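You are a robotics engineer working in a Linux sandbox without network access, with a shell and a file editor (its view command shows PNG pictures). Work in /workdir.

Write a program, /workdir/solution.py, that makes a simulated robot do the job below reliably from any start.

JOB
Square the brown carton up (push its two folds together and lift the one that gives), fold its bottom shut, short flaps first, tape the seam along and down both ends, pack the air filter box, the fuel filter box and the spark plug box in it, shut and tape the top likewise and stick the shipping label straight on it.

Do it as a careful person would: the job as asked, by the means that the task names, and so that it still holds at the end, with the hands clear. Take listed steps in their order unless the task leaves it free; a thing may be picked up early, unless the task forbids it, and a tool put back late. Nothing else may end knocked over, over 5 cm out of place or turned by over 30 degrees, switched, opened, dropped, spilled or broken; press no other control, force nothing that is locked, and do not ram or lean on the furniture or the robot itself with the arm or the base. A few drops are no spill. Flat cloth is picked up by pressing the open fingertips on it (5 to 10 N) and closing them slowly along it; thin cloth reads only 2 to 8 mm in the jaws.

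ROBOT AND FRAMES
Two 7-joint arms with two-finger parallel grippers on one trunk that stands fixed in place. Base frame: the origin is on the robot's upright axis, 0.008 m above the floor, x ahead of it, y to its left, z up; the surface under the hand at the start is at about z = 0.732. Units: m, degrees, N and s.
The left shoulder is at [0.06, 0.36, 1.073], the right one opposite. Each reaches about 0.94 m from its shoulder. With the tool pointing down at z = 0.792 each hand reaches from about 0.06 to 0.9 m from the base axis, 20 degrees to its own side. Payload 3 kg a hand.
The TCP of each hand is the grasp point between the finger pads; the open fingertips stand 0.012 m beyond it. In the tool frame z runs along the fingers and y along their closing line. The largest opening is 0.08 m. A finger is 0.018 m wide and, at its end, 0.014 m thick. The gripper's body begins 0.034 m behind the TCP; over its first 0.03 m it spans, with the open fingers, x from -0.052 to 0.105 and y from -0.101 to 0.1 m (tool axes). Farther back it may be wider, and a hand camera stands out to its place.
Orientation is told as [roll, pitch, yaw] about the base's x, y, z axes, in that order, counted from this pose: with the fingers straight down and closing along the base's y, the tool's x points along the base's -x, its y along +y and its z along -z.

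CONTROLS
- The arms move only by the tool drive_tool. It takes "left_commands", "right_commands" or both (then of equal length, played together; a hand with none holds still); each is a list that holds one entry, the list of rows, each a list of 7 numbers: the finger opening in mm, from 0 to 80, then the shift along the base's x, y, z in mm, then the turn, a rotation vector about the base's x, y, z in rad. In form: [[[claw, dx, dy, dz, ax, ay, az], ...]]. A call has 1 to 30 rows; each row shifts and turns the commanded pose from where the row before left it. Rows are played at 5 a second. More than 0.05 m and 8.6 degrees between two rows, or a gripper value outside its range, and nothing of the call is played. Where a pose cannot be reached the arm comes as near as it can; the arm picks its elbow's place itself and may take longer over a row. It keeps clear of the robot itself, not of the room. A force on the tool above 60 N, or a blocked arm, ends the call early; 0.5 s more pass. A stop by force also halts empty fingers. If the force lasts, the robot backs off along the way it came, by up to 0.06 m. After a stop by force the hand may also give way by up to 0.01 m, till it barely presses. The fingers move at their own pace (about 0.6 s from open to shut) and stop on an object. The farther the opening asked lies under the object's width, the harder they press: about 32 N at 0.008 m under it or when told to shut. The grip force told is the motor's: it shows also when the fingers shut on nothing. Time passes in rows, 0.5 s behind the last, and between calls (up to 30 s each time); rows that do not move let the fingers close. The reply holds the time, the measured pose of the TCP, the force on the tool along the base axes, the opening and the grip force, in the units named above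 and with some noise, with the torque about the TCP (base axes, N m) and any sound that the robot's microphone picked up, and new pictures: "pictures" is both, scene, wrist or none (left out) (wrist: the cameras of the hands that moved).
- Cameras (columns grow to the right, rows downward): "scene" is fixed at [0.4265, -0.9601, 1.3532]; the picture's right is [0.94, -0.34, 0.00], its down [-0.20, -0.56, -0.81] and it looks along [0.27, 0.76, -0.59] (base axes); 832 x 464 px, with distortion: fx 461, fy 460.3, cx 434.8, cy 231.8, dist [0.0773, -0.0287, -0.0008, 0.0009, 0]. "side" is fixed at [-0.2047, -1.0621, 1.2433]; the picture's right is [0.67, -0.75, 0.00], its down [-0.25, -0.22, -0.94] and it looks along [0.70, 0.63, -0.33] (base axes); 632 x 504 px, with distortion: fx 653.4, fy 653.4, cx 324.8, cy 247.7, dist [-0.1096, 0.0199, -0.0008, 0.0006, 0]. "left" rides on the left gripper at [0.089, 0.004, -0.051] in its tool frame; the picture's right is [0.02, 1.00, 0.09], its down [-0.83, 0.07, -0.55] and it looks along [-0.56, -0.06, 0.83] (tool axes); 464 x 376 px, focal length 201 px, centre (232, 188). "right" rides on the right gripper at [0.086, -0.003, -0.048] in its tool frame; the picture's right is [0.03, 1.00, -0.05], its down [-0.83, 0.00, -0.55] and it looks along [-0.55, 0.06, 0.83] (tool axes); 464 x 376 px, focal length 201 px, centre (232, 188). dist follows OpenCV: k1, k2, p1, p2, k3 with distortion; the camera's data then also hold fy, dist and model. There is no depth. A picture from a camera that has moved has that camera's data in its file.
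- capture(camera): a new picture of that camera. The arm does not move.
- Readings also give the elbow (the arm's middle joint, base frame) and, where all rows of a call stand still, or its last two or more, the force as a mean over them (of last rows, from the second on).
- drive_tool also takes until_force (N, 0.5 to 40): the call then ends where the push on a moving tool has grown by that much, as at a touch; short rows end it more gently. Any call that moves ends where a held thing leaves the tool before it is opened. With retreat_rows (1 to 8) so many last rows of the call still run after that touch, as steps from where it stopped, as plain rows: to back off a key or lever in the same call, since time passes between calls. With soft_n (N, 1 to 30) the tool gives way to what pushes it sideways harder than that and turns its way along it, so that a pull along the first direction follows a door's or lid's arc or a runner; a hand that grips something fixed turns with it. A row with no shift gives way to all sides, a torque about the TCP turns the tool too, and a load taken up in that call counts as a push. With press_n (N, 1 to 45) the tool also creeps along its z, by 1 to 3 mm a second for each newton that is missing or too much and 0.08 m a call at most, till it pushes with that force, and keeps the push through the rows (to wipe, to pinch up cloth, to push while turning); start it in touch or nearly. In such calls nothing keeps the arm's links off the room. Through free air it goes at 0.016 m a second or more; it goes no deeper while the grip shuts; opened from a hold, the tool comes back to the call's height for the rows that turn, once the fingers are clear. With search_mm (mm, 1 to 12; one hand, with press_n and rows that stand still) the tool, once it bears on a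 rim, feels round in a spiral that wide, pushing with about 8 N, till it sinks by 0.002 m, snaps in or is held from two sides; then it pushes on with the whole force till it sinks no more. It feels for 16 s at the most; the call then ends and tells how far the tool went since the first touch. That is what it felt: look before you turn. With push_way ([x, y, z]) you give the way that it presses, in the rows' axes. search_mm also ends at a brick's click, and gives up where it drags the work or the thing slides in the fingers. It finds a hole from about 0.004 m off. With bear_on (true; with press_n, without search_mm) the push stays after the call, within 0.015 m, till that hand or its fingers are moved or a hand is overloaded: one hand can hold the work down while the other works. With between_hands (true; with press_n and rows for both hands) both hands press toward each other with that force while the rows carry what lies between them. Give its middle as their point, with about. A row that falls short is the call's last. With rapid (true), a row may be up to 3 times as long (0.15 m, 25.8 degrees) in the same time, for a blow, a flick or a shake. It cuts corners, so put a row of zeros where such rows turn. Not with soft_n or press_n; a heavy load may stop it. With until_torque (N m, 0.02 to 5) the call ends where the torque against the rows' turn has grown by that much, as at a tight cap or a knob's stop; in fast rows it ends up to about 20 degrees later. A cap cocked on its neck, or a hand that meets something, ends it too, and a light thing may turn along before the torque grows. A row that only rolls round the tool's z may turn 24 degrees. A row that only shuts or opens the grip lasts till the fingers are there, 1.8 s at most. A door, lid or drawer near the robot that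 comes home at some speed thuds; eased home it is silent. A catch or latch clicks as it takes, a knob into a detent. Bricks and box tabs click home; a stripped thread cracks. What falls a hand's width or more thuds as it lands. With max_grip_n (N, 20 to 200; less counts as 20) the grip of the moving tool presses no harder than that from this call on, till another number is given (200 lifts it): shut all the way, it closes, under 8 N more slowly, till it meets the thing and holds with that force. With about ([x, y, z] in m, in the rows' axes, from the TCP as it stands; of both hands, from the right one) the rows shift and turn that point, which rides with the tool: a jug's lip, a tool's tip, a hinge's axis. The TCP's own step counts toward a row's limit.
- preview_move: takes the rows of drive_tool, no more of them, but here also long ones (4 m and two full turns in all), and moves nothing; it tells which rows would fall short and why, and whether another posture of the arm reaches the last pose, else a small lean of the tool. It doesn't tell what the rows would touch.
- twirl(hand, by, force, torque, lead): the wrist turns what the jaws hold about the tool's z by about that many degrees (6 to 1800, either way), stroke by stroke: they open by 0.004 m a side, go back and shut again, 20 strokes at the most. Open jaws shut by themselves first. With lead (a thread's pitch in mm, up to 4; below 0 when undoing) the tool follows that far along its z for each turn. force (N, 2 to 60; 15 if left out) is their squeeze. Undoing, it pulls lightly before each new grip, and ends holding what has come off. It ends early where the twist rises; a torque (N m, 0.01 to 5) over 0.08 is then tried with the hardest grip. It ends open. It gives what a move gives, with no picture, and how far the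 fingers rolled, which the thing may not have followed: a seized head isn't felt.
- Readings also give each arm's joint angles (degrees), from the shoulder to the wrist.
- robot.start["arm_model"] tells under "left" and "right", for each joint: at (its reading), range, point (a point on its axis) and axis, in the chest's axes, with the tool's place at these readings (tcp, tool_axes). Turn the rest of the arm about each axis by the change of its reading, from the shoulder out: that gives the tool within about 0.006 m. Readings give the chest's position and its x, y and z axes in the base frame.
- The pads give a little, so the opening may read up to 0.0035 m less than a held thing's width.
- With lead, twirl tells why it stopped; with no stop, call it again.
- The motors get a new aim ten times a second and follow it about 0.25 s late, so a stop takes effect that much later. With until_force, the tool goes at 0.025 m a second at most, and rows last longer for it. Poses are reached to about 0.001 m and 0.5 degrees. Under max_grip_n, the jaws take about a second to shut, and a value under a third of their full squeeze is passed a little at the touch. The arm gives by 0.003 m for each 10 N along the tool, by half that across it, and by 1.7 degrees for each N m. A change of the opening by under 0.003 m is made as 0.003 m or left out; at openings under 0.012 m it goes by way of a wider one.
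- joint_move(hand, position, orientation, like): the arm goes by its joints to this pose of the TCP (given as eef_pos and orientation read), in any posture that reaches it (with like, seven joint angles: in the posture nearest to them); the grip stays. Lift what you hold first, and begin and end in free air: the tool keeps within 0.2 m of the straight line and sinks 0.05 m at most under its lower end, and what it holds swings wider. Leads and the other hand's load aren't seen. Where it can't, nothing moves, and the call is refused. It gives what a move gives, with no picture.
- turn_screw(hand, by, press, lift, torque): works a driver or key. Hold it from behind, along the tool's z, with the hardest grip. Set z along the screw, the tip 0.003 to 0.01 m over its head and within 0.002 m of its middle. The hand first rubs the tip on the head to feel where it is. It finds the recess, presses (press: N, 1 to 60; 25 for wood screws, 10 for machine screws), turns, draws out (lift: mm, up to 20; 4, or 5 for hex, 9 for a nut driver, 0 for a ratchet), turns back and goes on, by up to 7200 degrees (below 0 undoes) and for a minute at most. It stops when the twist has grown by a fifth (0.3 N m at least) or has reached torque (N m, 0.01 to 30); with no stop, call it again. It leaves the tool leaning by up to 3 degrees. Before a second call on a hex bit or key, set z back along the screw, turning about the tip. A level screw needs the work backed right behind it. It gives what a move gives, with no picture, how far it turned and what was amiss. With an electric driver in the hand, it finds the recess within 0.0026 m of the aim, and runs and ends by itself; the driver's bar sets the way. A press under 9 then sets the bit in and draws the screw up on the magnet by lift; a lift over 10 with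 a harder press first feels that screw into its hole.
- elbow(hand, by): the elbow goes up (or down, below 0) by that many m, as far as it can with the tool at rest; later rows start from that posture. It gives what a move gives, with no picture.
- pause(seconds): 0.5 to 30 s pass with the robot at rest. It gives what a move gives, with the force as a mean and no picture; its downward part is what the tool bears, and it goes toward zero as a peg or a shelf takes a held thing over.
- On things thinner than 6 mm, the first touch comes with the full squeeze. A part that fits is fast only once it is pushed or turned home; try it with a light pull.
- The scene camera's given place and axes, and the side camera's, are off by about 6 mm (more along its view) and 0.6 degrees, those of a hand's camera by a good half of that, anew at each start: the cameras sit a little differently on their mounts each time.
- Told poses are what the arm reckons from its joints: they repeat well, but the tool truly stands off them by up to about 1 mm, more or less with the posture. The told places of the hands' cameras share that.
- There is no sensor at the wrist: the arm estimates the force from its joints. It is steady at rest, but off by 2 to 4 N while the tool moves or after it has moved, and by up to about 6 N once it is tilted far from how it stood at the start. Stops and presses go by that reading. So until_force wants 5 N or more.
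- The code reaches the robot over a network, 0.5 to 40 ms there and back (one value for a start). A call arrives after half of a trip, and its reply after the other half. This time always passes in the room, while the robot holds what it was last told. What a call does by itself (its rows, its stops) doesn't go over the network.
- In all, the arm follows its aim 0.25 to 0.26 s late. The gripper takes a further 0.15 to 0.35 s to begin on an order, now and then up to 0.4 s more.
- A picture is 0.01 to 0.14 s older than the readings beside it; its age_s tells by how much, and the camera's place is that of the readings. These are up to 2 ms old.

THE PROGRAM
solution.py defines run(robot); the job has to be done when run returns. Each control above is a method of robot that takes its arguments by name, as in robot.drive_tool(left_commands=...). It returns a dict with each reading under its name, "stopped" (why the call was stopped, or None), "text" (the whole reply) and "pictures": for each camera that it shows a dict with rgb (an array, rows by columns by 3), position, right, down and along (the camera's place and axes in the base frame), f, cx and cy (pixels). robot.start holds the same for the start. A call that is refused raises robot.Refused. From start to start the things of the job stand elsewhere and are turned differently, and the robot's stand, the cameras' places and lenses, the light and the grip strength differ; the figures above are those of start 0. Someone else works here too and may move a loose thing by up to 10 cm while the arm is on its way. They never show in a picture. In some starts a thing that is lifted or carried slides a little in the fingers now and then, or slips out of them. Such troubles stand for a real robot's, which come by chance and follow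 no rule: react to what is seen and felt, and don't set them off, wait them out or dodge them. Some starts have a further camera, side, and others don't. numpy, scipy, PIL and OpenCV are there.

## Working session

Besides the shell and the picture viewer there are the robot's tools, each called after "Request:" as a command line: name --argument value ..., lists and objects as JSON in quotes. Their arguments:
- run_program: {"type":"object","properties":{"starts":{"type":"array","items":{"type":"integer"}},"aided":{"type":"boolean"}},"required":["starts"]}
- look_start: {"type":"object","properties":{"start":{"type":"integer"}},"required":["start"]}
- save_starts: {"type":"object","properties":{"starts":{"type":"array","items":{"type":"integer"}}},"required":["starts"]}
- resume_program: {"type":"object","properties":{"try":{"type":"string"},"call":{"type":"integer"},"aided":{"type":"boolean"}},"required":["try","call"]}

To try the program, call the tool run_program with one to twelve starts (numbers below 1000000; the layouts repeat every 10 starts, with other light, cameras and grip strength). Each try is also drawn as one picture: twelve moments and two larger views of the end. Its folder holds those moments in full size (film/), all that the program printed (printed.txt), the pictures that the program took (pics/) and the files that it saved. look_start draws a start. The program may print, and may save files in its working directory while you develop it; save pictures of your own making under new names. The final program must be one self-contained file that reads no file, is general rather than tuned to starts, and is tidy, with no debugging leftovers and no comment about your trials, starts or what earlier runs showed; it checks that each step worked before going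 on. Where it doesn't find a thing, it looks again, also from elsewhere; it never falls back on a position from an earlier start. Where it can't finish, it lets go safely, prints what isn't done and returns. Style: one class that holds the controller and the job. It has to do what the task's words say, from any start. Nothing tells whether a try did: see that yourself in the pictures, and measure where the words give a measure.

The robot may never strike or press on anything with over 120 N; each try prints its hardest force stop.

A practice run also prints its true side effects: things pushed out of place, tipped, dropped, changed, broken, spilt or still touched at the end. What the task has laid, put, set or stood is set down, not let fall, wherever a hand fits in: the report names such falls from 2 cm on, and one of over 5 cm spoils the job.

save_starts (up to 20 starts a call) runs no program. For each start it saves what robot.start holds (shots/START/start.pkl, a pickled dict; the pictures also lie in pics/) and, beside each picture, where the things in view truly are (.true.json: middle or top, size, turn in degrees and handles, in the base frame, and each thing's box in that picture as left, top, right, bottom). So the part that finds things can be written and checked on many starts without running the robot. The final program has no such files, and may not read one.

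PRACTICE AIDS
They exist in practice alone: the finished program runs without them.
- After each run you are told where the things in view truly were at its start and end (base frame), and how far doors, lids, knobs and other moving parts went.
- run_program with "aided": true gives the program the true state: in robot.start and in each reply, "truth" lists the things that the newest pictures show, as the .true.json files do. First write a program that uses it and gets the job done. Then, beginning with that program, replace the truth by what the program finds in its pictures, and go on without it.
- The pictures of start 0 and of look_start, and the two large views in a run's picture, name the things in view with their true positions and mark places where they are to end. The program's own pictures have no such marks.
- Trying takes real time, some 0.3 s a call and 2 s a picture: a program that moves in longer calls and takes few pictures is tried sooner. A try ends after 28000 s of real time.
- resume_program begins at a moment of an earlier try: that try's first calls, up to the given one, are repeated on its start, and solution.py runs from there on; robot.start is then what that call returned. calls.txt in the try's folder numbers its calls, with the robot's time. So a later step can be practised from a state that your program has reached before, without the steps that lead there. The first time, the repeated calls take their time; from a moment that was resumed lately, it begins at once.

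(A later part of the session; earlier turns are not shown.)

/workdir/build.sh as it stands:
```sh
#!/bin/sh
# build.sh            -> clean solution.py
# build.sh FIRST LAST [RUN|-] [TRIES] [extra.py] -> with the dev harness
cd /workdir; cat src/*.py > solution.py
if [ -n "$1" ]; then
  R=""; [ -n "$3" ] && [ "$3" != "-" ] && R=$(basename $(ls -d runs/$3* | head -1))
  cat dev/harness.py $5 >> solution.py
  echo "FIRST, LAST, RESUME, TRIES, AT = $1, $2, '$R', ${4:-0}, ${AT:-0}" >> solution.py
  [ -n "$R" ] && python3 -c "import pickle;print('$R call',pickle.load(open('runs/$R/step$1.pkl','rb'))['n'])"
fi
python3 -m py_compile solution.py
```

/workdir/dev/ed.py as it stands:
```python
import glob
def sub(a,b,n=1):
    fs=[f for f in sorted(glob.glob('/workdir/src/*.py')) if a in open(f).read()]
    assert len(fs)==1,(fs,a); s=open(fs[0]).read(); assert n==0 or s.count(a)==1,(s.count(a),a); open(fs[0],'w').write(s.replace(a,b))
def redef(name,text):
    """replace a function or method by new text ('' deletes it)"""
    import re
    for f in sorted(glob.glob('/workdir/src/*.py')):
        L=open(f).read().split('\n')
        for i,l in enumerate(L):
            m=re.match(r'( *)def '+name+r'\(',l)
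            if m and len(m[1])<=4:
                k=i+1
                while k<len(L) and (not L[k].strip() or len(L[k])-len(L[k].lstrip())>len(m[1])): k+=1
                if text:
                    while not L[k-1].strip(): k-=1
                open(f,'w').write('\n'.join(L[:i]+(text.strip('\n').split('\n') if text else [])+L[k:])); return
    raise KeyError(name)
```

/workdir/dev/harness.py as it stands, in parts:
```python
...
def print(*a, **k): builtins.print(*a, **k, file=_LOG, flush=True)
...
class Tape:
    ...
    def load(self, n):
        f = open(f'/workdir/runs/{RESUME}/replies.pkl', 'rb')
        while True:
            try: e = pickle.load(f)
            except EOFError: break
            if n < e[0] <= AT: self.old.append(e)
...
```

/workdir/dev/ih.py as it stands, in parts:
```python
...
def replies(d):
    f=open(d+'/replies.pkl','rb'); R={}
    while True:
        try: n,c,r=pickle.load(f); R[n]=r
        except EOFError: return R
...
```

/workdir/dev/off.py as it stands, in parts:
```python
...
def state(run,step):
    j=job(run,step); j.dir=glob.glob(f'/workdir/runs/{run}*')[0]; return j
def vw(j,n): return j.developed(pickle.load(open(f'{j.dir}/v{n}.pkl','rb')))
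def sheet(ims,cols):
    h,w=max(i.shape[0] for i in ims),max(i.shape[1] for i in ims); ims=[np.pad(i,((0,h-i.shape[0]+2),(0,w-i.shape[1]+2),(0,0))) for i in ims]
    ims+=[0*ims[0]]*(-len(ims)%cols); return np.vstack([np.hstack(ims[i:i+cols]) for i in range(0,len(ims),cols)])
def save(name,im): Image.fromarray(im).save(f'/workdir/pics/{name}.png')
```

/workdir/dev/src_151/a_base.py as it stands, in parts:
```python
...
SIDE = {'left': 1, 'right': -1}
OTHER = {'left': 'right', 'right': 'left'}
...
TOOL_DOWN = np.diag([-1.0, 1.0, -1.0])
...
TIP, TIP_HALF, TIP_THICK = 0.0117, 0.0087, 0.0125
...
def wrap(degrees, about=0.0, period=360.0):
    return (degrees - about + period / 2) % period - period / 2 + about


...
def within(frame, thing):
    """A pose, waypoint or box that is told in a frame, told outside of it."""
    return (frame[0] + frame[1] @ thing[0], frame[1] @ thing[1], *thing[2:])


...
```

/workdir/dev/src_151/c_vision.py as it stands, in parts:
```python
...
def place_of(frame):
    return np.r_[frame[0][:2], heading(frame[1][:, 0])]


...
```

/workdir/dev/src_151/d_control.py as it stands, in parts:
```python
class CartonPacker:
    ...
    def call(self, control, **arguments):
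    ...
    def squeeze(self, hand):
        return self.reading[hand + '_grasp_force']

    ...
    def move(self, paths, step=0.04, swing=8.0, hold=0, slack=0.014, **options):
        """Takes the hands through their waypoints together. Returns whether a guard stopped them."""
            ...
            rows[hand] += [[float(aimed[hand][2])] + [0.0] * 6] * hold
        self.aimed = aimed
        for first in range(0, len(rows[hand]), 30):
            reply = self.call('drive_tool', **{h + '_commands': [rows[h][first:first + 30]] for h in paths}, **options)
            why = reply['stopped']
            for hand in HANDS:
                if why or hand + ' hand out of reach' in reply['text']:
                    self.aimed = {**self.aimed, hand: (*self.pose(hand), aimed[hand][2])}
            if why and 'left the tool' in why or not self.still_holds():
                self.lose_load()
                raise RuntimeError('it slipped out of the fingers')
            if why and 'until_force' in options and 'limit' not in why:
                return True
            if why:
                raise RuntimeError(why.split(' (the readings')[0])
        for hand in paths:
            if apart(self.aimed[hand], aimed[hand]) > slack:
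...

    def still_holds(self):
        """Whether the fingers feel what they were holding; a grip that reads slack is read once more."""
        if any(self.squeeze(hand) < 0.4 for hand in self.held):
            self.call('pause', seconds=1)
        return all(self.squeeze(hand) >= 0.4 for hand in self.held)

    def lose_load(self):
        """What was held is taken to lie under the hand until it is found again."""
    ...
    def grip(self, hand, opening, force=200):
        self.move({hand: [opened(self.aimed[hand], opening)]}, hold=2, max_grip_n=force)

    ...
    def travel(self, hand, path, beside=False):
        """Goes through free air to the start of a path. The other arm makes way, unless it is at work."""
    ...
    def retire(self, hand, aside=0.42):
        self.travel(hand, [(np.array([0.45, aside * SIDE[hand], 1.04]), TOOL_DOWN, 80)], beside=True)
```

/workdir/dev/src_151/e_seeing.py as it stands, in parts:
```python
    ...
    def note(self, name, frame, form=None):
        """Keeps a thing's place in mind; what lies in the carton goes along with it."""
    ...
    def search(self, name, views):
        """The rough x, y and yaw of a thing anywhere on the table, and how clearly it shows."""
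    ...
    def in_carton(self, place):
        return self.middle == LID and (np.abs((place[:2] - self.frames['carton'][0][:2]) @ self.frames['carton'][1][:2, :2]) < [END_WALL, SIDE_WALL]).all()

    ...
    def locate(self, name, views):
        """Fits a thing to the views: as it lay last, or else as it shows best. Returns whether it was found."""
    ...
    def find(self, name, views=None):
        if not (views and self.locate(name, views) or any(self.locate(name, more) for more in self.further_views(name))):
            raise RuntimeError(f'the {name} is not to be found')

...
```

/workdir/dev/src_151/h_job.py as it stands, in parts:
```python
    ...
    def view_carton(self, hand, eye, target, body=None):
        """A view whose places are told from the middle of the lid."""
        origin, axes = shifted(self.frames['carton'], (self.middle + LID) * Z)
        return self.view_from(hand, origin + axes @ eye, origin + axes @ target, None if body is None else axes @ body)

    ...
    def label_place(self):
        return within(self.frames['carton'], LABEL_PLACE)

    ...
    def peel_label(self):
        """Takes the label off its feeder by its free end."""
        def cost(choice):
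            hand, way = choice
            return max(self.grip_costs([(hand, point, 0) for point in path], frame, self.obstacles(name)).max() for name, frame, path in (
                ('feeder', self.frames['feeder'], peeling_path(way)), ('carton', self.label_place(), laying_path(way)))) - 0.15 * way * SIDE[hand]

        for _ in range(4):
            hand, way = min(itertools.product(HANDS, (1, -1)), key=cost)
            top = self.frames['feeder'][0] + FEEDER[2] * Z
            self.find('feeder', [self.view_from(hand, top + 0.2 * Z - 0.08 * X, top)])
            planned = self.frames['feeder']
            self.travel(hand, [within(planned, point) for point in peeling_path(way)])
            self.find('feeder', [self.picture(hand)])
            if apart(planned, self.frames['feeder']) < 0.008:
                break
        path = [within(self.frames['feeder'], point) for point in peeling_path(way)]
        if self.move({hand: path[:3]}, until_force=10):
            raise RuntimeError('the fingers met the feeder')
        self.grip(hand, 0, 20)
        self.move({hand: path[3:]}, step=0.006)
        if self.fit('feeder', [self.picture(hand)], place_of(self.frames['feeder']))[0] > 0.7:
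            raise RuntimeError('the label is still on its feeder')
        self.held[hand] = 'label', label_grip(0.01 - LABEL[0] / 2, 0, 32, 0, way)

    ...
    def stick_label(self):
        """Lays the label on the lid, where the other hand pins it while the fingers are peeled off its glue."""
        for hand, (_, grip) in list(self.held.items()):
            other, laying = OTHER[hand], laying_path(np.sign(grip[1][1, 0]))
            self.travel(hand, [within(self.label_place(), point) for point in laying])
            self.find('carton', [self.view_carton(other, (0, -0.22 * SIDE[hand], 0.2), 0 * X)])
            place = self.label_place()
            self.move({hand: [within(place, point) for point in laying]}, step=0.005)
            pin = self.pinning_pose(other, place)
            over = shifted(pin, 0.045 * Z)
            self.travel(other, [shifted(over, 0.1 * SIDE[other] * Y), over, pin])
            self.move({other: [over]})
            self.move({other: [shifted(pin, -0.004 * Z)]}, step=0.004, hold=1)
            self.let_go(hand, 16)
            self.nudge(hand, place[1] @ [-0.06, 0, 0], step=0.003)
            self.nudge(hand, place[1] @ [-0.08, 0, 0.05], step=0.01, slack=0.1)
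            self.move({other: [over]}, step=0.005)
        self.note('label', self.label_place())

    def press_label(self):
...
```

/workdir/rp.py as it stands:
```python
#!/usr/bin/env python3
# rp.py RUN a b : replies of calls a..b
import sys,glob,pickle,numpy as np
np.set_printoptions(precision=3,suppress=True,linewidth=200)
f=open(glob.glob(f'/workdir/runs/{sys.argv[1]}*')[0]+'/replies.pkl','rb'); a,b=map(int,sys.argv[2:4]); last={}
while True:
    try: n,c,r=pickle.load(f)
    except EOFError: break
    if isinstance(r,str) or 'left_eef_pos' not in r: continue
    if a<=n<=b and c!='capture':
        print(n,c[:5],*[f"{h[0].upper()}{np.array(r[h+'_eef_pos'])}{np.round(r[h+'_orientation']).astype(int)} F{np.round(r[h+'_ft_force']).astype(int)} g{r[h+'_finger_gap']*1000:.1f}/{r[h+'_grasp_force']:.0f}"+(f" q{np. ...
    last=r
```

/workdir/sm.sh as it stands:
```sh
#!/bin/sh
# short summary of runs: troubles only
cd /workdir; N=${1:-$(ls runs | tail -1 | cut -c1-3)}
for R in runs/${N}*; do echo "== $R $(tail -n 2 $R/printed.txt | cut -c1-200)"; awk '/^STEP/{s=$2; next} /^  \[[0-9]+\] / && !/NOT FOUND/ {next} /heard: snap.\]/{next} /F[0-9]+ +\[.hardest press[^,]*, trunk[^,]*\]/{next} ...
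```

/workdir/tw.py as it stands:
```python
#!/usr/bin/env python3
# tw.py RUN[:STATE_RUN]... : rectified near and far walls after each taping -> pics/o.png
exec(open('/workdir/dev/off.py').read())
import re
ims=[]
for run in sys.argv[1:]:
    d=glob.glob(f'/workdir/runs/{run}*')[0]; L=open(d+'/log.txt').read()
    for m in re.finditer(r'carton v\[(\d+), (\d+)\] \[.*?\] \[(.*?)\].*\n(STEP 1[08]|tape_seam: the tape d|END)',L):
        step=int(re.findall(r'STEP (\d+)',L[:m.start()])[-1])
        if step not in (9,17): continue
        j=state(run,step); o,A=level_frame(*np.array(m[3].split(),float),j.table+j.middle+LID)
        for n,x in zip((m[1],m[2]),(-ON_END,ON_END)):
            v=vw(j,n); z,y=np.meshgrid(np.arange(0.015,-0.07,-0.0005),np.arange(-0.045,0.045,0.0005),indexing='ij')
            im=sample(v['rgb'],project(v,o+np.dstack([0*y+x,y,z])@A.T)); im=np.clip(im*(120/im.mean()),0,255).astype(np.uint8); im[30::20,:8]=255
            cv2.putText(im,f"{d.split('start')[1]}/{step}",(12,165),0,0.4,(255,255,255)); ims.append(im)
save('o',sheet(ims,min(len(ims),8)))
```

```bash
cd /workdir; ./sm.sh 152 | grep -v elbow | cut -c1-200; awk '/^STEP/{s=$2} s>=17' runs/152_start174/log.txt | cut -c1-220 | tail -42
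```

```text
== runs/152_start170 
17: [580] drive_tool F2 stopped in row 5 (right hand): the held thing left the tool; the commanded pose is now the measured one []
17:fetch_gun: it slipped out of the fingers
22:END (call 744, t 1559, cpu 66)
== runs/152_start171 
22:END (call 638, t 1390, cpu 38)
== runs/152_start172 
17:tape_seam: the tape has not taken hold
22:END (call 699, t 1449, cpu 48)
== runs/152_start173 
22:END (call 626, t 1345, cpu 41)
== runs/152_start174 
1:clear_away: the fingers met something over the fuel filter box
20:stick_label: it slipped out of the fingers
21: [637] label v[637] [0.26, 0.22] NOT FOUND
21:press_label: the label does not show on the lid
21:press_label: the label does not show on the lid
21: [658] drive_tool F52 []
21: [660] drive_tool F3 stopped in row 17 (right hand): the force on the tool passed its limit at 65 N (the readings are from after th []
21:press_label: stopped in row 17 (right hand): the force on the tool passed its limit at 65 N
21: [669] drive_tool F19 ['heard: thud, thud, thud']
21: [676] carton v[676] [0.05] NOT FOUND
21: [680] carton v[678, 680] [0.0, 0.31, 0.29] NOT FOUND
21: [688] carton v[682, 684, 686, 688] [0.0] NOT FOUND
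== runs/152_start175 
1: [121] drive_tool F2 stopped in row 2 (right hand): the held thing left the tool; the commanded pose is now the measured one []
1:clear_away: it slipped out of the fingers
9: [337] drive_tool F2 stopped in row 28 (right hand): the held thing left the tool; the commanded pose is now the measured one []
9:lay_gun_down: it slipped out of the fingers
22:END (call 668, t 1401, cpu 48)
== runs/152_start176 
17: [513] drive_tool F1 stopped in row 2 (right hand): the held thing left the tool; the commanded pose is now the measured one []
17:fetch_gun: it slipped out of the fingers
17: [530] drive_tool F1 stopped in row 2 (right hand): the held thing left the tool; the commanded pose is now the measured one []
17:fetch_gun: it slipped out of the fingers
17: [595] drive_tool F1 stopped in row 6 (right hand): the held thing left the tool; the commanded pose is now the measured one ['heard: thud']
17:lay_gun_down: it slipped out of the fingers
22:END (call 699, t 1435, cpu 51)
== runs/152_start177 
22:END (call 663, t 1406, cpu 53)
== runs/152_start178 
22:END (call 636, t 1354, cpu 43)
== runs/152_start179 
1:clear_away: the fingers met something over the air filter box
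22:END (call 639, t 1354, cpu 46)
STEP 17 taping the top (call 516, t 1113, cpu 37)
  [522] gun v[520, 522] [0.96] [  0.73   -0.543 -14.878] [] true at [-0.1  1.1 28.7] yaw -0.1
  [525] gun v[525] [0.99] [  0.729  -0.542 -15.062] [] true at [ 0.9  0.3 28.7] yaw 0.1
  [533] gun v[533] [0.97] [  0.73   -0.542 -15.061] [] true at [ 0.4  0.1 28.7] yaw 0.1
   [540] elbow F3  ['right hand out of reach, approached as far as the arm can: row 1']
  [544] carton v[542, 544] [0.89] [ 0.663 -0.012 -9.642] [91.9 54.  90.6 54.6 90. ] true th 88.0 at [ 0.5  0.4 51.6] yaw -0.1 tilt 0.0 flaps [53, 89, 53, 95]
  [546] grip v[546] [0.92, 0.92, 0.92, 0.04, 0.92, 0.92, 0.92, 0.05, 0.92, 0.92, 0.92, 0.03, 0.31, 0.93, 0.71, 0.05] [-1.6  0.   0. ] -11.1
  [551] confirm 0.95 1
   [582] drive_tool F21  ['heard: snap']
  [592] gun v[592] [1.0] [  0.733  -0.543 -15.438] [] true at [ 0.4  0.5 28.7] yaw 0.4
  [596] carton v[594, 596] [0.92] [ 0.665 -0.012 -9.497] [92.1 92.  90.  89.8 90. ] true th 88.0 at [-0.3  0.3 51.6] yaw -0.3 tilt 0.0 flaps [90, 92, 90, 95]
STEP 18 making way to the label (call 596, t 1257, cpu 40)
  [601] feeder v[599, 601] [1.0] [0.872 0.174 3.248] [] true at [ 0.7 -0.2 74.6] yaw -0.2
STEP 19 peeling the label off (call 601, t 1269, cpu 40)
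  [603] feeder v[603] [1.0] [0.874 0.174 3.249] [] true at [-0.8 -0.1 74.6] yaw -0.2
  [607] feeder v[607] [1.0] [0.872 0.175 2.838] [] true at [ 1.2 -1.1 74.6] yaw 0.2
STEP 20 sticking it on (call 611, t 1296, cpu 40)
  [616] carton v[616] [0.94] [ 0.665 -0.012 -9.261] [91.9 88.9 90.  91.5 90. ] true th 88.0 at [-0.2 -0.6 51.6] yaw -0.5 tilt 0.0 flaps [90, 92, 90, 95]
stick_label: it slipped out of the fingers
STEP 21 pressing it down (call 623, t 1322, cpu 41)
  [637] carton v[637] [0.39, 0.75, 0.73] [ 0.617 -0.006 -6.924] [90.9 89.1 90.  82.5 90. ] true th 88.0 at [-1.3 -0.3 51.7] yaw -0.3 tilt 0.1 flaps [90, 91, 90, 95]
  [637] label v[637] [0.26, 0.22] NOT FOUND
press_label: the label does not show on the lid
  [652] carton v[652] [0.75, 0.76, 0.76] [ 0.617 -0.005 -6.994] [91.1 90.8 90.  81.1 90. ] true th 88.0 at [-0.4 -1.  51.6] yaw -0.2 tilt 0.0 flaps [90, 91, 90, 95]
  [652] label v[652] [0.26, 0.59] [  0.748  -0.031 -10.041] [] true at [-43.2  40.7 103.7] yaw -90.0
press_label: the label does not show on the lid
   [658] drive_tool F52  []
   [660] drive_tool F3 stopped in row 17 (right hand): the force on the tool passed its limit at 65 N (the readings are from after th []
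press_label: stopped in row 17 (right hand): the force on the tool passed its limit at 65 N
   [669] drive_tool F19  ['heard: thud, thud, thud']
  [676] carton v[676] [0.05] NOT FOUND
  [680] carton v[678, 680] [0.0, 0.31, 0.29] NOT FOUND
  [688] carton v[682, 684, 686, 688] [0.0] NOT FOUND
  [696] carton v[690, 692, 694, 696] [0.05] NOT FOUND
press_label: the carton is not to be found
RuntimeError: the carton is not to be found
```

View /workdir/runs/152_start174/film.png

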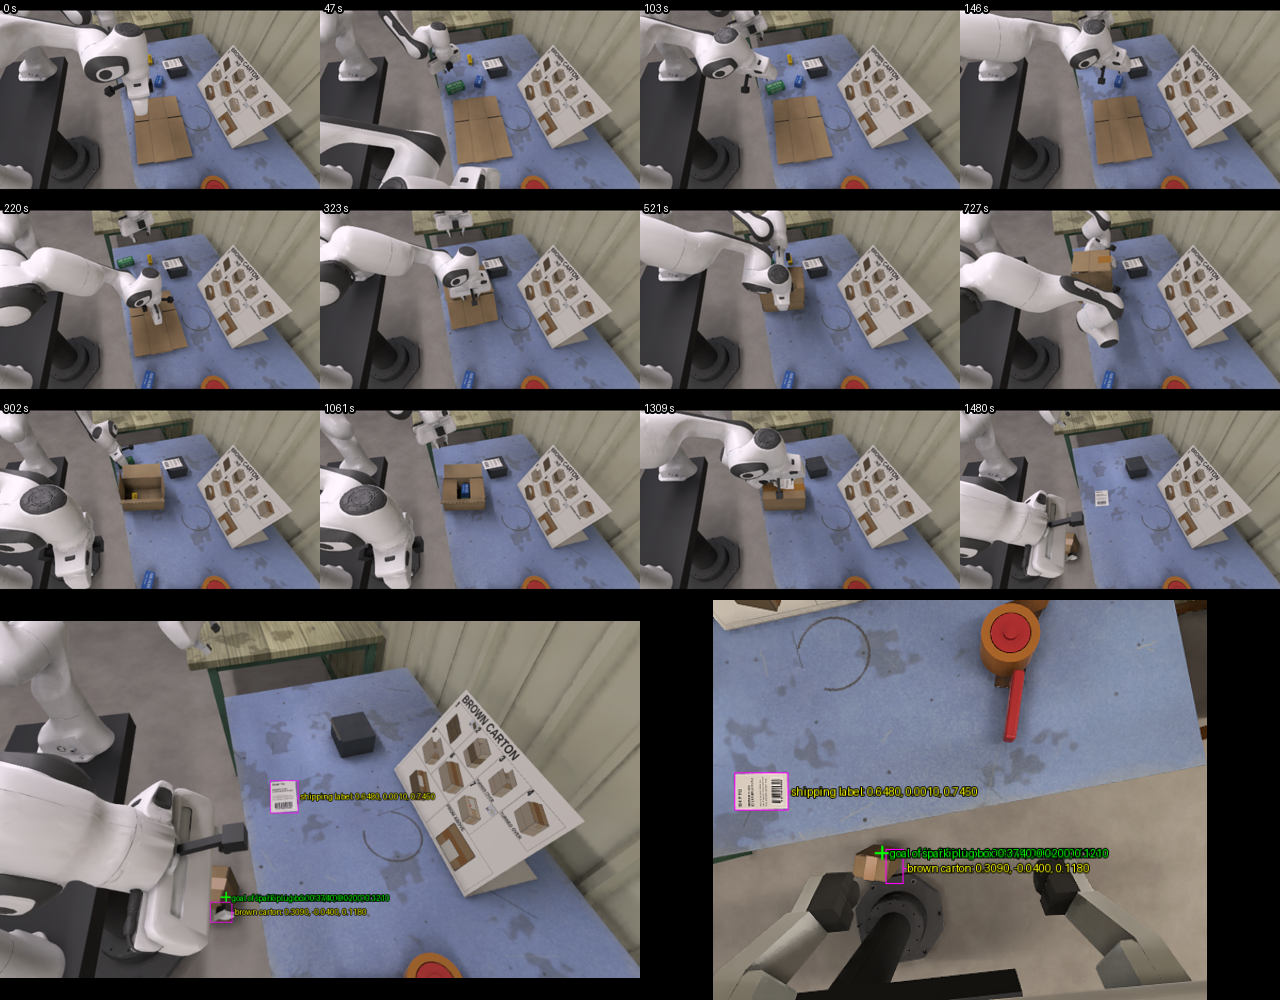

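```bash
cd /workdir && ./rp.py 152_start174 607 626 | cut -c1-230; grep -n "def label_grip" -A32 src/b_paths.py
```

```text
608 drive L[0.825 0.173 0.84 ][ 58   0 -87] F[-3 -1  2] g45.9/0 
609 drive L[0.825 0.173 0.841][ 58   0 -87] F[-4 -1  2] g0.7/0 
610 drive L[0.83  0.173 0.95 ][ 58   0 -87] F[-2 -1  0] g0.7/1 
612 drive L[0.83  0.173 0.984][ 58   0 -87] F[-2  0  2] g0.7/1 
613 drive L[0.651 0.015 0.985][  50    0 -100] F[ 0 -1  1] g0.7/0 
614 drive L[0.65  0.015 0.98 ][  50    0 -100] F[-1  0  2] g0.7/0 
615 joint R[ 0.65  -0.129  1.039][ -4 -21  81] F[ 2 -1  1] g79.9/0 
617 drive L[0.623 0.021 0.883][ 50   0 -99] F[-2  0  1] g0.7/1 
618 joint R[ 0.708 -0.093  0.909][  0  32 -70] F[ 3 -2  2] g79.9/0 
619 drive R[ 0.708 -0.093  0.909][  0  32 -70] F[ 3 -2  2] g0.0/18 
620 pause 
621 drive L[0.592 0.025 0.93 ][ 50   0 -99] F[-3  0  1] g0.3/23 
622 drive R[ 0.708 -0.093  0.909][  0  32 -70] F[ 3 -1  2] g20.1/0 
623 drive R[ 0.716 -0.112  0.963][  0  32 -70] F[2 0 0] g20.1/0 
624 joint R[ 0.45  -0.42   1.039][0 0 0] F[1 0 2] g20.1/0 
625 drive R[ 0.45 -0.42  1.04][0 0 0] F[ 1 -1  2] g79.9/0 
626 joint L[0.708 0.006 0.901][ 0  0 -9] F[0 0 2] g0.3/24 
175:def label_grip(x, rise, pitch, opening, way):
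176-    """The tool points along x and down, and its fingers close on the label's faces."""
177-    return x * X + rise * Z, aim(cos(pitch) * X - sin(pitch) * Z, way * Y), opening
178-
179-
180-def peeling_path(way):
181-    """In the label's frame: one finger goes under its free end, and it is lifted off its feeder."""
182-    edge = -LABEL[0] / 2
183-    return [label_grip(edge + x, FEEDER[2] + rise, 32, opening, way)
184-            for x, rise, opening in ((-0.03, 0.08, 46), (-0.02, 0.02, 46), (0.01, 0.02, 46), (0.01, 0.02, 0), (0.015, 0.06, 0), (0.015, 0.13, 0))]
185-
186-
187-def laying_path(way):
188-    """From the label's place on the lid: its hanging end comes down first and is laid flat."""
189-    return [label_grip(x, rise, 40, 0, way) for x, rise in ((-0.018, 0.13), (-0.018, 0.08), (-0.037, 0.055), (-0.047, 0.035))]
190-
191-
192-def pinning_grips(hand):
193-    """From the label's place on the lid: the ways to set the shut fingertips on its far end, from the hand's own side."""
194-    return [(hand, pressing(0.04 * X, -SIDE[hand] * yaw, lean, 0), lean / 200) for yaw in range(60, 181, 15) for lean in (0, 20, 32)]
195-
196-
197-def packing_poses(name, hand, base):
198-    """The poses of a box on its way down, for a hand that has its camera toward the box's x.
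199-
200-    The boxes lie crosswise and keep clear of the short flaps' swing: the slim one beside a stack of the others.
201-    """
202-    if name == 'spark plug box':
203-        stages = [(0.103 * sin(tilt), base + 0.03 + tilt / 1200, tilt) for tilt in range(0, -29, -7)]
204-    else:
205-        stages = [(0.008, base + rise, 0) for rise in (0.04, 0)]
206-    return [(x * X + z * Z, turn(Y, -tilt) @ turn(Z, -90 * SIDE[hand])) for x, z, tilt in [(0, 0.18, 0), *stages]]
207-
```

```bash
cd /workdir && python3 - <<'EOF'
exec(open('/workdir/dev/off.py').read())
j=state('152_start174',21)
save('o',sheet([vw(j,n)['rgb'] for n in (607,611,616,637,652)],3))
EOF
```

```text
(no output)
```

View /workdir/pics/o.png

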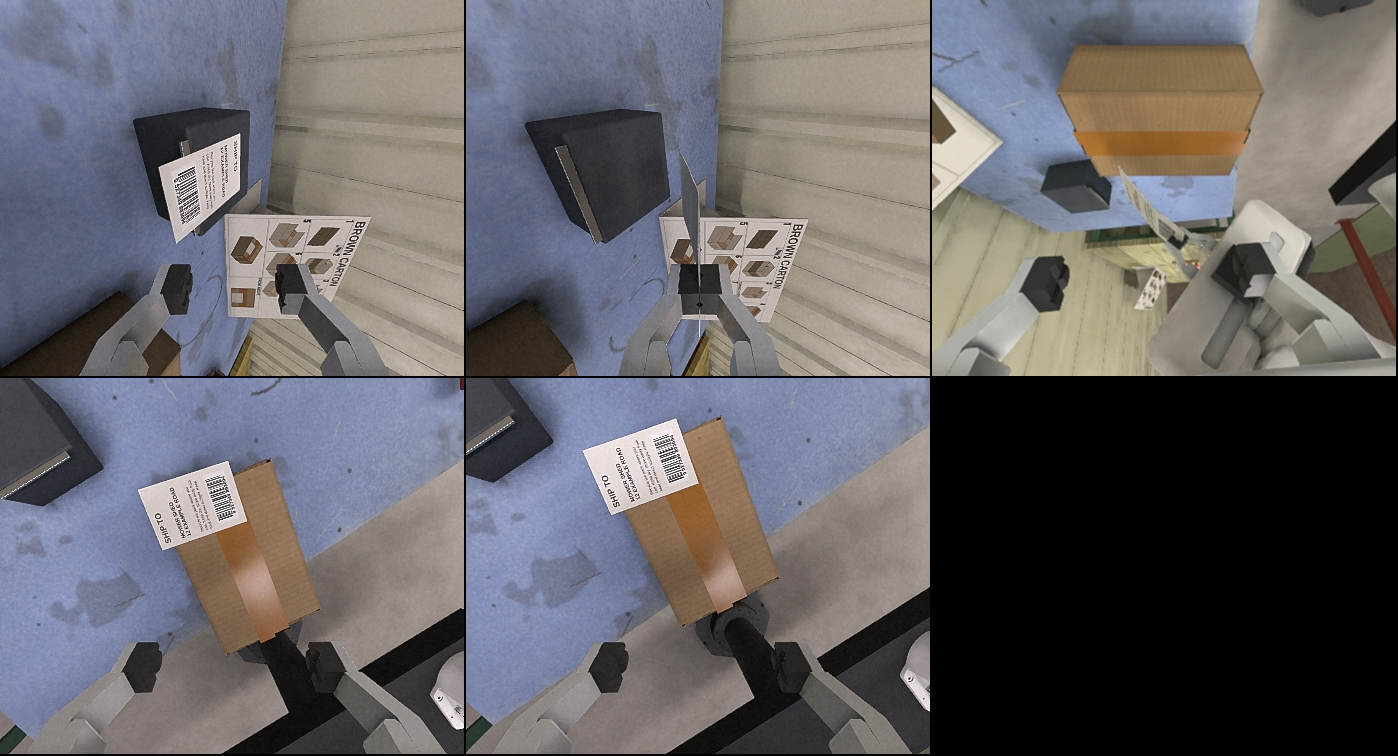

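```bash
cd /workdir && cat > dev/lb.py <<'EOF'
import sys,glob,pickle,re
for d in sorted(sum((glob.glob(f'/workdir/runs/{a}*') for a in sys.argv[1:]),[])):
    L=open(d+'/log.txt').read(); m=re.search(r'STEP 20 .*call (\d+)',L); e=re.search(r'STEP 21 .*call (\d+)',L)
    if not m: continue
    a,b=int(m[1]),int(e[1]) if e else 10**6; f=open(d+'/replies.pkl','rb'); R=[]; full=0
    while True:
        try: n,c,r=pickle.load(f)
        except EOFError: break
        if not isinstance(r,str) and c!='capture' and 'left_eef_pos' in r:
            full=max(full,r['right_grasp_force'])
            if a-3<=n<=b: R.append({k:v for k,v in r.items() if k not in('pictures','truth')})
    h='left' if R[2]['left_finger_gap']<.005 else 'right'
    print(d[14:],h[0],'full %.0f dt %.1f'%(full,R[1]['t']-R[0]['t']),' '.join('%.1f/%.0f'%(r[h+'_finger_gap']*1000,r[h+'_grasp_force']) for r in R[1:] if r[h+'_finger_gap']<.01))
EOF
python3 dev/lb.py 134 145 152
```

```text
134_start150 r full 33 dt 2.7 0.4/16 0.4/16 0.4/16 0.4/16 0.4/16 0.4/16 0.4/16 0.4/17 0.4/16 0.4/16 0.4/17
134_start151 r full 58 dt 4.0 0.3/36 0.3/36 0.3/38 0.3/37 0.3/37 0.3/37 0.3/37 0.3/37 0.3/36 0.3/37 0.3/37
134_start152 l full 69 dt 3.7 0.2/60 0.2/60 0.2/60 0.2/60 0.2/60 0.2/60 0.2/60 0.2/60 0.2/60 0.2/60 0.2/60
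134_start153 l full 46 dt 3.4 0.4/28 0.4/28 0.4/28 0.4/28 0.4/27 0.4/27 0.4/28 0.4/27 0.4/28 0.4/28
134_start154 l full 49 dt 3.3 0.3/39 0.3/40 0.3/39 0.3/40 0.3/40 0.3/39 0.3/40 0.3/40 0.3/39 0.3/40
134_start155 l full 34 dt 2.8 0.3/25 0.3/25 0.3/26 0.3/25 0.3/26 0.3/26 0.3/26 0.3/25 0.3/25 0.3/25
134_start156 l full 23 dt 1.5 0.3/22 0.3/22 0.3/22 0.3/22 0.3/22 0.3/22 0.3/22 0.3/22 0.3/22 0.3/22
134_start157 l full 32 dt 2.8 0.3/26 0.3/27 0.3/27 0.3/27 0.3/27 0.3/27 0.3/26 0.3/27 0.3/27 0.3/27 0.3/27
134_start158 l full 27 dt 2.7 0.3/21 0.3/21 0.3/21 0.3/21 0.3/20 0.3/21 0.3/21 0.3/20 0.3/22 0.3/21
134_start159 l full 30 dt 2.5 0.5/26 0.5/26 0.5/26 0.5/26 0.5/27 0.5/26 0.5/26 0.5/26 0.5/26 0.5/26 0.5/26
145_start160 r full 34 dt 2.9 0.3/28 0.3/27 0.3/27 0.3/28 0.3/28 0.3/28 0.3/27 0.3/28 0.3/28 0.3/27 0.3/28
145_start161 r full 44 dt 3.4 0.5/21 0.5/21 0.5/21 0.5/21 0.5/21 0.5/21 0.5/21 0.5/21 0.5/21 0.5/22 0.5/21 0.5/21 0.5/21
145_start162 l full 48 dt 3.3 0.3/40 0.3/38 0.3/39 0.3/39 0.3/38 0.3/39 0.3/39 0.3/39 0.3/38 0.3/38 0.3/38
145_start163 l full 21 dt 1.7 0.3/20 0.3/20 0.3/20 0.3/20 0.3/21 0.3/20 0.3/19 0.3/20 0.3/20 0.3/20
145_start164 l full 30 dt 2.7 0.5/24 0.5/24 0.5/24 0.5/24 0.5/24 0.5/24 0.5/24 0.5/24 0.5/24 0.5/24 0.5/25
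145_start165 l full 58 dt 3.8 0.3/57 0.3/57 0.3/57 0.3/57 0.3/58 0.3/57 0.3/58 0.3/57 0.3/56 0.3/57 0.3/57
145_start166 l full 40 dt 3.2 0.3/19 0.3/20 0.3/20 0.3/19 0.3/20 0.3/20 0.3/19 0.3/19 0.3/20 0.3/19 0.3/20
145_start167 l full 63 dt 3.7 0.3/62 0.3/62 0.3/62 0.3/62 0.3/62 0.3/62 0.3/62 0.3/62 0.3/62 0.3/61
145_start168 l full 51 dt 3.1 0.0/45 0.3/47 0.3/46 0.3/47 0.3/46 0.3/47 0.3/46 0.3/46 0.3/46 0.3/46
145_start169 l full 28 dt 2.5 0.3/22 0.3/22 0.3/22 0.3/22 0.3/22 0.3/23 0.3/22 0.3/22 0.3/22 0.3/22 0.3/22
152_start170 r full 28 dt 2.7 0.5/21 0.5/21 0.5/23 0.5/22 0.5/22 0.5/22 0.5/22 0.5/22 0.5/22 0.5/21 0.5/22
152_start171 r full 60 dt 3.9 0.4/18 0.4/18 0.4/17 0.4/17 0.4/18 0.4/18 0.4/18 0.4/18 0.4/18 0.4/17 0.4/17
152_start172 l full 52 dt 3.3 0.3/41 0.3/41 0.3/40 0.3/40 0.3/40 0.3/41 0.3/40 0.3/41 0.3/41 0.3/40
152_start173 l full 36 dt 3.1 0.3/16 0.3/16 0.3/15 0.3/16 0.3/16 0.3/15 0.3/16 0.3/15 0.3/16 0.3/16
152_start174 l full 24 dt 6.0 0.7/0 0.7/1 0.7/1 0.7/0 0.7/0 0.7/1 0.7/1 0.7/0 0.7/0 0.7/0 0.3/23 0.3/23 0.3/23
152_start175 l full 65 dt 3.7 0.2/64 0.2/64 0.2/64 0.2/64 0.2/64 0.2/63 0.2/64 0.2/64 0.2/64 0.2/64 0.2/64 0.2/64
152_start176 l full 56 dt 4.1 0.3/46 0.3/45 0.3/45 0.3/45 0.3/45 0.3/45 0.3/45 0.3/45 0.3/45 0.3/46
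152_start177 l full 35 dt 3.0 0.4/28 0.4/28 0.4/27 0.4/27 0.4/27 0.4/28 0.4/27 0.4/27 0.4/28 0.4/28
152_start178 l full 58 dt 3.7 0.2/56 0.2/56 0.2/57 0.2/56 0.2/57 0.2/56 0.2/57 0.2/57 0.2/56 0.2/56
152_start179 l full 57 dt 4.1 0.4/46 0.4/46 0.4/46 0.4/46 0.4/46 0.4/46 0.4/46 0.4/46 0.4/46 0.4/46
```

```bash
cd /workdir && python3 - <<'EOF'
exec(open('dev/ed.py').read())
sub('''        self.grip(hand, 0, 20)
        self.move({hand: path[3:]}, step=0.006)
''','''        self.grip(hand, 0, 20)
        self.grip(hand, 0)
        self.move({hand: path[3:]}, step=0.006)
''')
redef('still_holds','''    def still_holds(self):
        """Whether the fingers feel what they were holding, unless it is too thin for that. A slack grip is read once more."""
        hands = [hand for hand, (name, _) in self.held.items() if name != 'label']
        if any(self.squeeze(hand) < 0.4 for hand in hands):
            self.call('pause', seconds=1)
        return all(self.squeeze(hand) >= 0.4 for hand in hands)
''')
sub('''            self.move({other: [over]}, step=0.005)
        self.note('label', self.label_place())
''','''            self.move({other: [over]}, step=0.005)
''')
redef('press_label','''    def look_at_lid(self, hand):
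        views = [self.view_carton(hand, (0, 0.03 * SIDE[hand], 0.24), 0 * X)]
        self.find('carton', views)
        self.note('label', self.label_place())
        return views

    def press_label(self):
        hand = 'left' if self.label_place()[0][1] > 0 else 'right'
        self.retire(OTHER[hand])
        self.look_at_lid(hand)
        presses = [within(self.label_place(), (x * X + (TIP + rise) * Z, TOOL_DOWN, 36)) for x in (0.04, 0, -0.04) for rise in (0.04, -0.007, 0.02)]
        self.travel(hand, presses)
        for i in range(0, len(presses), 3):
            self.move({hand: presses[i:i + 2]}, step=0.005, hold=3, until_force=30)
            self.move({hand: presses[i + 2:i + 3]}, step=0.006)
        if not self.locate('label', self.look_at_lid(hand)) or not self.in_carton(self.frames['label'][0]):
            raise RuntimeError('the label does not show on the lid')
        if abs(wrap(place_of(self.frames['label'])[2] - place_of(self.frames['carton'])[2])) > 8:
            self.flaws.append('sticking the label on straight')
''')
EOF
AT=609 ./build.sh 19 23 152_start174 4; awk '/^STEP/{s=$2} s==17' runs/152_start172/log.txt | cut -c1-150
```

```text
152_start174 call 601
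STEP 17 taping the top (call 491, t 1061, cpu 33)
  [496] gun v[494, 496] [0.95] [  0.801  -0.478 -15.486] [] true at [ 0.3 -0.6 28.7] yaw 0.5
  [498] gun v[498] [1.0] [  0.802  -0.478 -15.87 ] [] true at [-1.2 -1.5 28.7] yaw 0.9
  [506] gun v[506] [1.0] [  0.803  -0.478 -15.897] [] true at [-1.3 -1.6 28.7] yaw 0.9
   [514] elbow F6  ['right hand out of reach, approached as far as the arm can: row 1']
  [518] carton v[516, 518] [0.89] [  0.673  -0.023 -11.434] [91.2 54.6 90.4 54.3 90. ] true th 88.6 at [ 1.1 -0.5 52.4] yaw 0.2 tilt 0.0 flaps [53, 90
  [520] grip v[520] [0.97, 0.98, 0.98, 0.97, 0.98, 0.98, 0.98, 0.97, 0.97, 0.98, 0.97, 0.97, 0.65, 0.65, 0.63, 0.93] [-1.3  0.   0.4] 0.6
  [525] confirm 0.89 5
tape_seam: the tape has not taken hold
   [546] drive_tool F4  ['heard: snap']
  [551] gun v[551] [0.31, 0.97, 0.17, 0.24, 0.21] [  0.858  -0.492 -15.997] [] true at [-3.7 -1.2 28.7] yaw -0.0
  [556] gun v[554, 556] [0.97] [  0.854  -0.492 -15.953] [] true at [-0.4 -0.2 28.7] yaw -0.0
  [558] gun v[558] [0.96] [  0.854  -0.494 -16.27 ] [] true at [-0.1  1.5 28.7] yaw 0.3
  [570] gun v[570] [0.93] [  0.805  -0.481 -16.339] [] true at [ 0.   2.  28.7] yaw 0.3
  [572] gun v[572] [1.0] [  0.808  -0.479 -16.333] [] true at [-1.8 -0.7 28.7] yaw 0.3
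  [580] gun v[580] [0.99] [  0.808  -0.479 -16.364] [] true at [-2.3 -0.7 28.7] yaw 0.4
   [588] elbow F3  ['right hand out of reach, approached as far as the arm can: row 1']
  [592] carton v[590, 592] [0.74, 0.74, 0.89] [  0.673  -0.023 -11.413] [91.1 54.7 90.  54.5 90. ] true th 88.6 at [ 1.1 -0.6 52.4] yaw 0.2 tilt 0.1 f
  [594] grip v[594] [0.98, 0.98, 0.98, 0.97, 0.97, 0.98, 0.97, 0.97, 0.98, 0.98, 0.98, 0.98, 0.48, 0.48, 0.47, 0.63] [-0.   0.   0.3] 0.1
  [599] confirm 0.95 5
   [622] drive_tool F18  ['heard: snap']
  [632] gun v[632] [1.0] [  0.807  -0.481 -16.771] [] true at [-1.9 -0.8 28.7] yaw 0.8
  [636] carton v[634, 636] [0.85] [  0.676  -0.025 -11.482] [91.9 91.6 90.  88.6 90. ] true th 88.6 at [ 0.4  0.1 52.4] yaw 0.4 tilt 0.0 flaps [90, 90
```

Request:
resume_program --try "152_start174" --call 609 --aided true

```text
start 174: the program ran to its end; ended at 1396 s after 41 calls; force stops 0; side effects: none; picture: runs/153_start174/film.png
truly, at the start (base frame, m): brown carton middle [0.715, -0.127, 0.746], turned -93.0 degrees; air filter box middle [0.621, 0.074, 0.764], turned 13.0 degrees; brown carton inside top [0.671, -0.124, 0.823], turned -93.0 degrees; fuel filter box middle [0.771, 0.091, 0.764], turned -116.0 degrees; spark plug box middle [0.753, 0.312, 0.758], turned -92.0 degrees; shipping label middle [0.873, 0.174, 0.82], turned -87.0 degrees; brown carton back bottom flap middle [0.619, -0.272, 0.755], turned to 0.0 degrees (shut 90.0, open 0.0); brown carton right bottom flap middle [0.621, -0.307, 0.749], turned to -0.0 degrees (shut 90.0, open 0.0); brown carton back wall middle [0.707, -0.277, 0.755], turned to 178.0 degrees (shut 90.0, open 0.0); brown carton right wall middle [0.705, -0.312, 0.749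], turned to 2.0 degrees (shut 90.0, open 0.0); brown carton front bottom flap middle [0.627, -0.122, 0.746], turned to 0.0 degrees (shut 90.0, open 0.0); brown carton left bottom flap middle [0.633, -0.087, 0.753], turned to 0.0 degrees (shut 90.0, open 0.0); brown carton back top flap middle [0.796, -0.281, 0.755], turned to 0.0 degrees (shut 90.0, open 0.0); brown carton left wall middle [0.717, -0.092, 0.753], turned to 2.0 degrees (shut 90.0, open 0.0); brown carton right top flap middle [0.79, -0.316, 0.749], turned to -0.0 degrees (shut 90.0, open 0.0); brown carton front top flap middle [0.804, -0.132, 0.746], turned to 0.0 degrees (shut 90.0, open 0.0)
truly, at the end (base frame, m): brown carton middle [0.654, -0.088, 0.797], turned 170.0 degrees; air filter box middle [0.669, -0.029, 0.768], turned -99.0 degrees; brown carton inside top [0.667, -0.013, 0.752], turned 170.0 degrees; fuel filter box middle [0.676, 0.001, 0.807], turned -100.0 degrees; spark plug box middle [0.608, -0.019, 0.765], turned -101.0 degrees; shipping label middle [0.667, 0.011, 0.849], turned -99.0 degrees
truly, parts that move: brown carton back bottom flap turns from 90 (shut) to 0 (open) degrees: 0 at the start, -87.8 to 90.4 on the way, 90 at the end; brown carton right bottom flap turns from 90 (shut) to 0 (open) degrees: -0 at the start, -0 to 149 on the way, 89.7 at the end; brown carton back wall turns from 90 (shut) to 0 (open) degrees: 178 at the start, 45 to 178 on the way, 92 at the end; brown carton right wall turns from 90 (shut) to 0 (open) degrees: 2 at the start, 2 to 135 on the way, 88 at the end; brown carton front bottom flap turns from 90 (shut) to 0 (open) degrees: 0 at the start, -87.9 to 90.4 on the way, 90 at the end; brown carton left bottom flap turns from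 90 (shut) to 0 (open) degrees: 0 at the start, 0 to 155.2 on the way, 91.4 at the end; brown carton back top flap turns from 90 (shut) to 0 (open) degrees: 0 at the start, -87.2 to 90.5 on the way, 90.4 at the end; brown carton left wall turns from 90 (shut) to 0 (open) degrees: 2 at the start, 2 to 135 on the way, 88 at the end
```

```bash
cd /workdir && cut -c1-200 runs/153_start174/log.txt; ./rp.py 153_start174 609 650 | cut -c1-130; echo; ./rp.py 152_start172 526 548 | cut -c1-130; ./rp.py 152_start172 600 608 | cut -c1-130; ./tw.py 152_start17{0,1,2,3,4,5,6,7,8,9}
```

```text
STEP 19 peeling the label off (call 601, t 1269, cpu 1)
  [603] feeder v[603] [1.0] [0.874 0.174 3.249] [] true at [-0.8 -0.1 74.6] yaw -0.2
  [607] feeder v[607] [1.0] [0.872 0.175 2.838] [] true at [ 1.2 -1.1 74.6] yaw 0.2
STEP 20 sticking it on (call 612, t 1297, cpu 1)
  [617] carton v[617] [0.95] [ 0.665 -0.012 -9.451] [91.9 87.  90.  87.3 90. ] true th 88.0 at [-0.1  0.3 51.6] yaw -0.3 tilt 0.0 flaps [90, 92, 90, 95]
STEP 21 pressing it down (call 626, t 1334, cpu 2)
  [631] carton v[631] [0.9] [ 0.664 -0.012 -9.503] [91.8 84.2 90.  83.3 90. ] true th 88.0 at [ 0.5 -0.5 51.6] yaw -0.2 tilt 0.0 flaps [90, 91, 90, 95]
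  [643] carton v[643] [0.94] [ 0.665 -0.012 -9.462] [91.8 84.  90.  83.2 90. ] true th 88.0 at [-0.1 -0.6 51.7] yaw -0.1 tilt 0.0 flaps [90, 91, 90, 95]
  [643] label v[643] [1.0] [ 0.668  0.011 -9.08 ] [] true at [-0.6 -0.3 -0.8] yaw 0.1
STEP 22 putting the tape gun back (call 643, t 1379, cpu 2)
  [648] gun v[645, 648] [0.96] [  0.733  -0.544 -15.667] [] true at [ 0.3  1.4 28.7] yaw 0.7
END (call 650, t 1396, cpu 2)
609 drive L[0.825 0.173 0.841][ 58   0 -87] F[-4 -1  2] g0.7/0 R[ 0.45 -0.42  1.04][0 0 0] F[ 2 -1  1] g79.9/0 
610 drive 
611 drive L[0.829 0.173 0.95 ][ 58   0 -87] F[-2  0  1] g0.7/0 
613 drive L[0.829 0.173 0.984][ 58   0 -87] F[-1 -1  2] g0.7/0 
614 drive L[0.651 0.015 0.984][  50    0 -100] F[-2 -1  0] g0.7/1 
615 drive L[0.651 0.015 0.979][  50    0 -100] F[-3  0  1] g0.7/0 
616 joint R[ 0.651 -0.129  1.039][ -4 -22  81] F[2 0 2] g79.9/0 
618 drive L[0.622 0.019 0.885][  50    0 -100] F[ 0 -1  2] g0.7/1 
619 joint R[ 0.708 -0.093  0.909][  0  32 -70] F[2 1 1] g79.9/0 
620 drive R[ 0.708 -0.093  0.909][  0  32 -70] F[2 0 0] g0.0/18 
621 drive R[0.708 0.006 0.909][  0  32 -70] F[ 3 -2  1] g0.0/18 
622 drive R[0.708 0.007 0.865][  0  32 -69] F[1 0 7] g0.0/17 
623 drive L[0.622 0.019 0.885][  50    0 -100] F[0 0 1] g15.5/0 
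624 drive L[0.562 0.029 0.885][  50    0 -100] F[-2 -1  2] g15.5/0 
625 drive L[0.482 0.043 0.935][  50    0 -100] F[-1 -1  1] g15.5/0 
626 drive R[0.708 0.006 0.909][  0  32 -70] F[0 0 0] g0.0/18 
627 joint R[ 0.45  -0.421  1.04 ][0 0 0] F[ 1 -1 -1] g0.0/18 
628 drive R[ 0.45  -0.421  1.04 ][0 0 0] F[ 1 -1 -1] g79.9/0 
629 joint L[0.608 0.042 1.009][  8  21 154] F[-1 -1  1] g15.5/0 
630 drive L[0.608 0.042 1.009][  8  21 154] F[-1 -1  1] g79.9/0 
632 joint L[0.708 0.007 0.901][ 0  0 -9] F[-2  0  0] g79.9/0 
633 drive L[0.708 0.007 0.901][ 0  0 -9] F[-2  0  0] g36.6/0 
634 drive L[0.708 0.007 0.862][ 0  0 -9] F[-7  4 15] g36.6/0 
635 drive L[0.708 0.007 0.881][ 0  0 -9] F[ 0 -1 -1] g36.6/0 
636 drive L[0.668 0.013 0.862][ 0  0 -9] F[-6  3 17] g36.6/0 
637 drive L[0.668 0.013 0.881][ 0  0 -9] F[ 0 -2  0] g36.6/0 
638 drive L[0.629 0.019 0.862][ 0  0 -9] F[-6  4 17] g36.6/0 
639 drive L[0.629 0.019 0.881][ 0  0 -9] F[ 1 -1 -2] g36.6/0 
640 drive L[0.629 0.02  0.905][ 0  0 -9] F[-1 -1 -1] g36.6/0 
641 joint L[0.608 0.043 1.008][  8  21 154] F[ 0 -1  0] g36.6/0 
642 drive L[0.608 0.043 1.008][  8  21 154] F[-1 -1  0] g79.9/0 
644 joint L[ 0.656 -0.304  1.042][ 14 -39 -70] F[-1  0  2] g79.9/0 
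646 joint L[0.45 0.42 1.04][0 0 0] F[ 0 -1  2] g79.9/0 
647 joint R[ 0.789 -0.694  1.008][ -4 -19  62] F[ 0  0 -1] g79.9/0 
649 drive 
650 joint R[ 0.45 -0.42  1.04][0 0 0] F[ 1 -2  0] g79.9/0 

526 drive L[ 0.596 -0.008  0.858][  0   0 -11] F[-3  3 22] g78.6/0 R[ 0.834 -0.056  1.   ][ 36  82 -66] F[-4 -1 20] g23.5/51  hear
527 drive R[ 0.813 -0.052  1.001][ 35  82 -67] F[-2  1 23] g22.0/51 
528 drive 
529 drive R[ 0.814 -0.053  1.001][ 31  82 -71] F[ 1 -2 20] g22.0/50 
530 drive 
531 drive R[ 0.815 -0.054  1.001][ 20  83 -82] F[ 5 -2 20] g22.0/51 
532 drive 
533 drive 
534 drive 
535 drive 
536 drive 
537 drive 
538 drive R[ 0.815 -0.055  0.998][ -56   78 -159] F[ 7 -2 15] g26.7/51 
539 drive 
540 drive 
541 drive 
542 drive R[ 0.837 -0.057  0.994][ 30  82 -71] F[-5  0 10] g22.0/51 
543 drive R[ 0.829 -0.096  1.014][ 33  81 -69] F[-4  1 -2] g22.0/50 
544 drive L[ 0.595 -0.007  0.906][  0   0 -11] F[2 1 0] g79.8/0 
545 drive R[ 0.83  -0.096  1.062][ 33  81 -69] F[-4  1 -3] g22.0/51 
546 drive R[ 0.853 -0.493  0.863][  0  -7 -16] F[-2 -1 -4] g22.0/50  heard: snap
547 drive R[ 0.852 -0.493  0.803][  0  -8 -16] F[-1  0 -4] g22.0/51 
548 drive R[ 0.853 -0.492  0.774][  0  -8 -16] F[-2 -2  5] g22.0/51 
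600 drive L[ 0.595 -0.008  0.858][  0   0 -12] F[-4  2 24] g78.6/0 R[ 0.832 -0.057  0.988][ 31  81 -71] F[-4  0 -3] g22.0/51 
601 drive R[ 0.814 -0.053  0.989][ 34  80 -68] F[ 3  0 -2] g22.0/51  heard: rip
602 drive 
603 drive R[ 0.812 -0.053  1.034][ 27  81 -75] F[-1  0  2] g22.0/51  heard: rip, rip
604 drive R[ 0.804 -0.05   1.055][   1   82 -100] F[-3  0 -4] g22.0/51 
605 drive R[ 0.804 -0.05   1.046][  -3   82 -104] F[-2  0 -4] g22.0/51 
606 drive R[ 0.804 -0.05   1.043][  -3   82 -104] F[-4 -1 -2] g22.0/50 
607 drive R[ 0.804 -0.05   1.039][  -3   82 -104] F[-6 -1 -3] g22.0/51 
608 drive 
```

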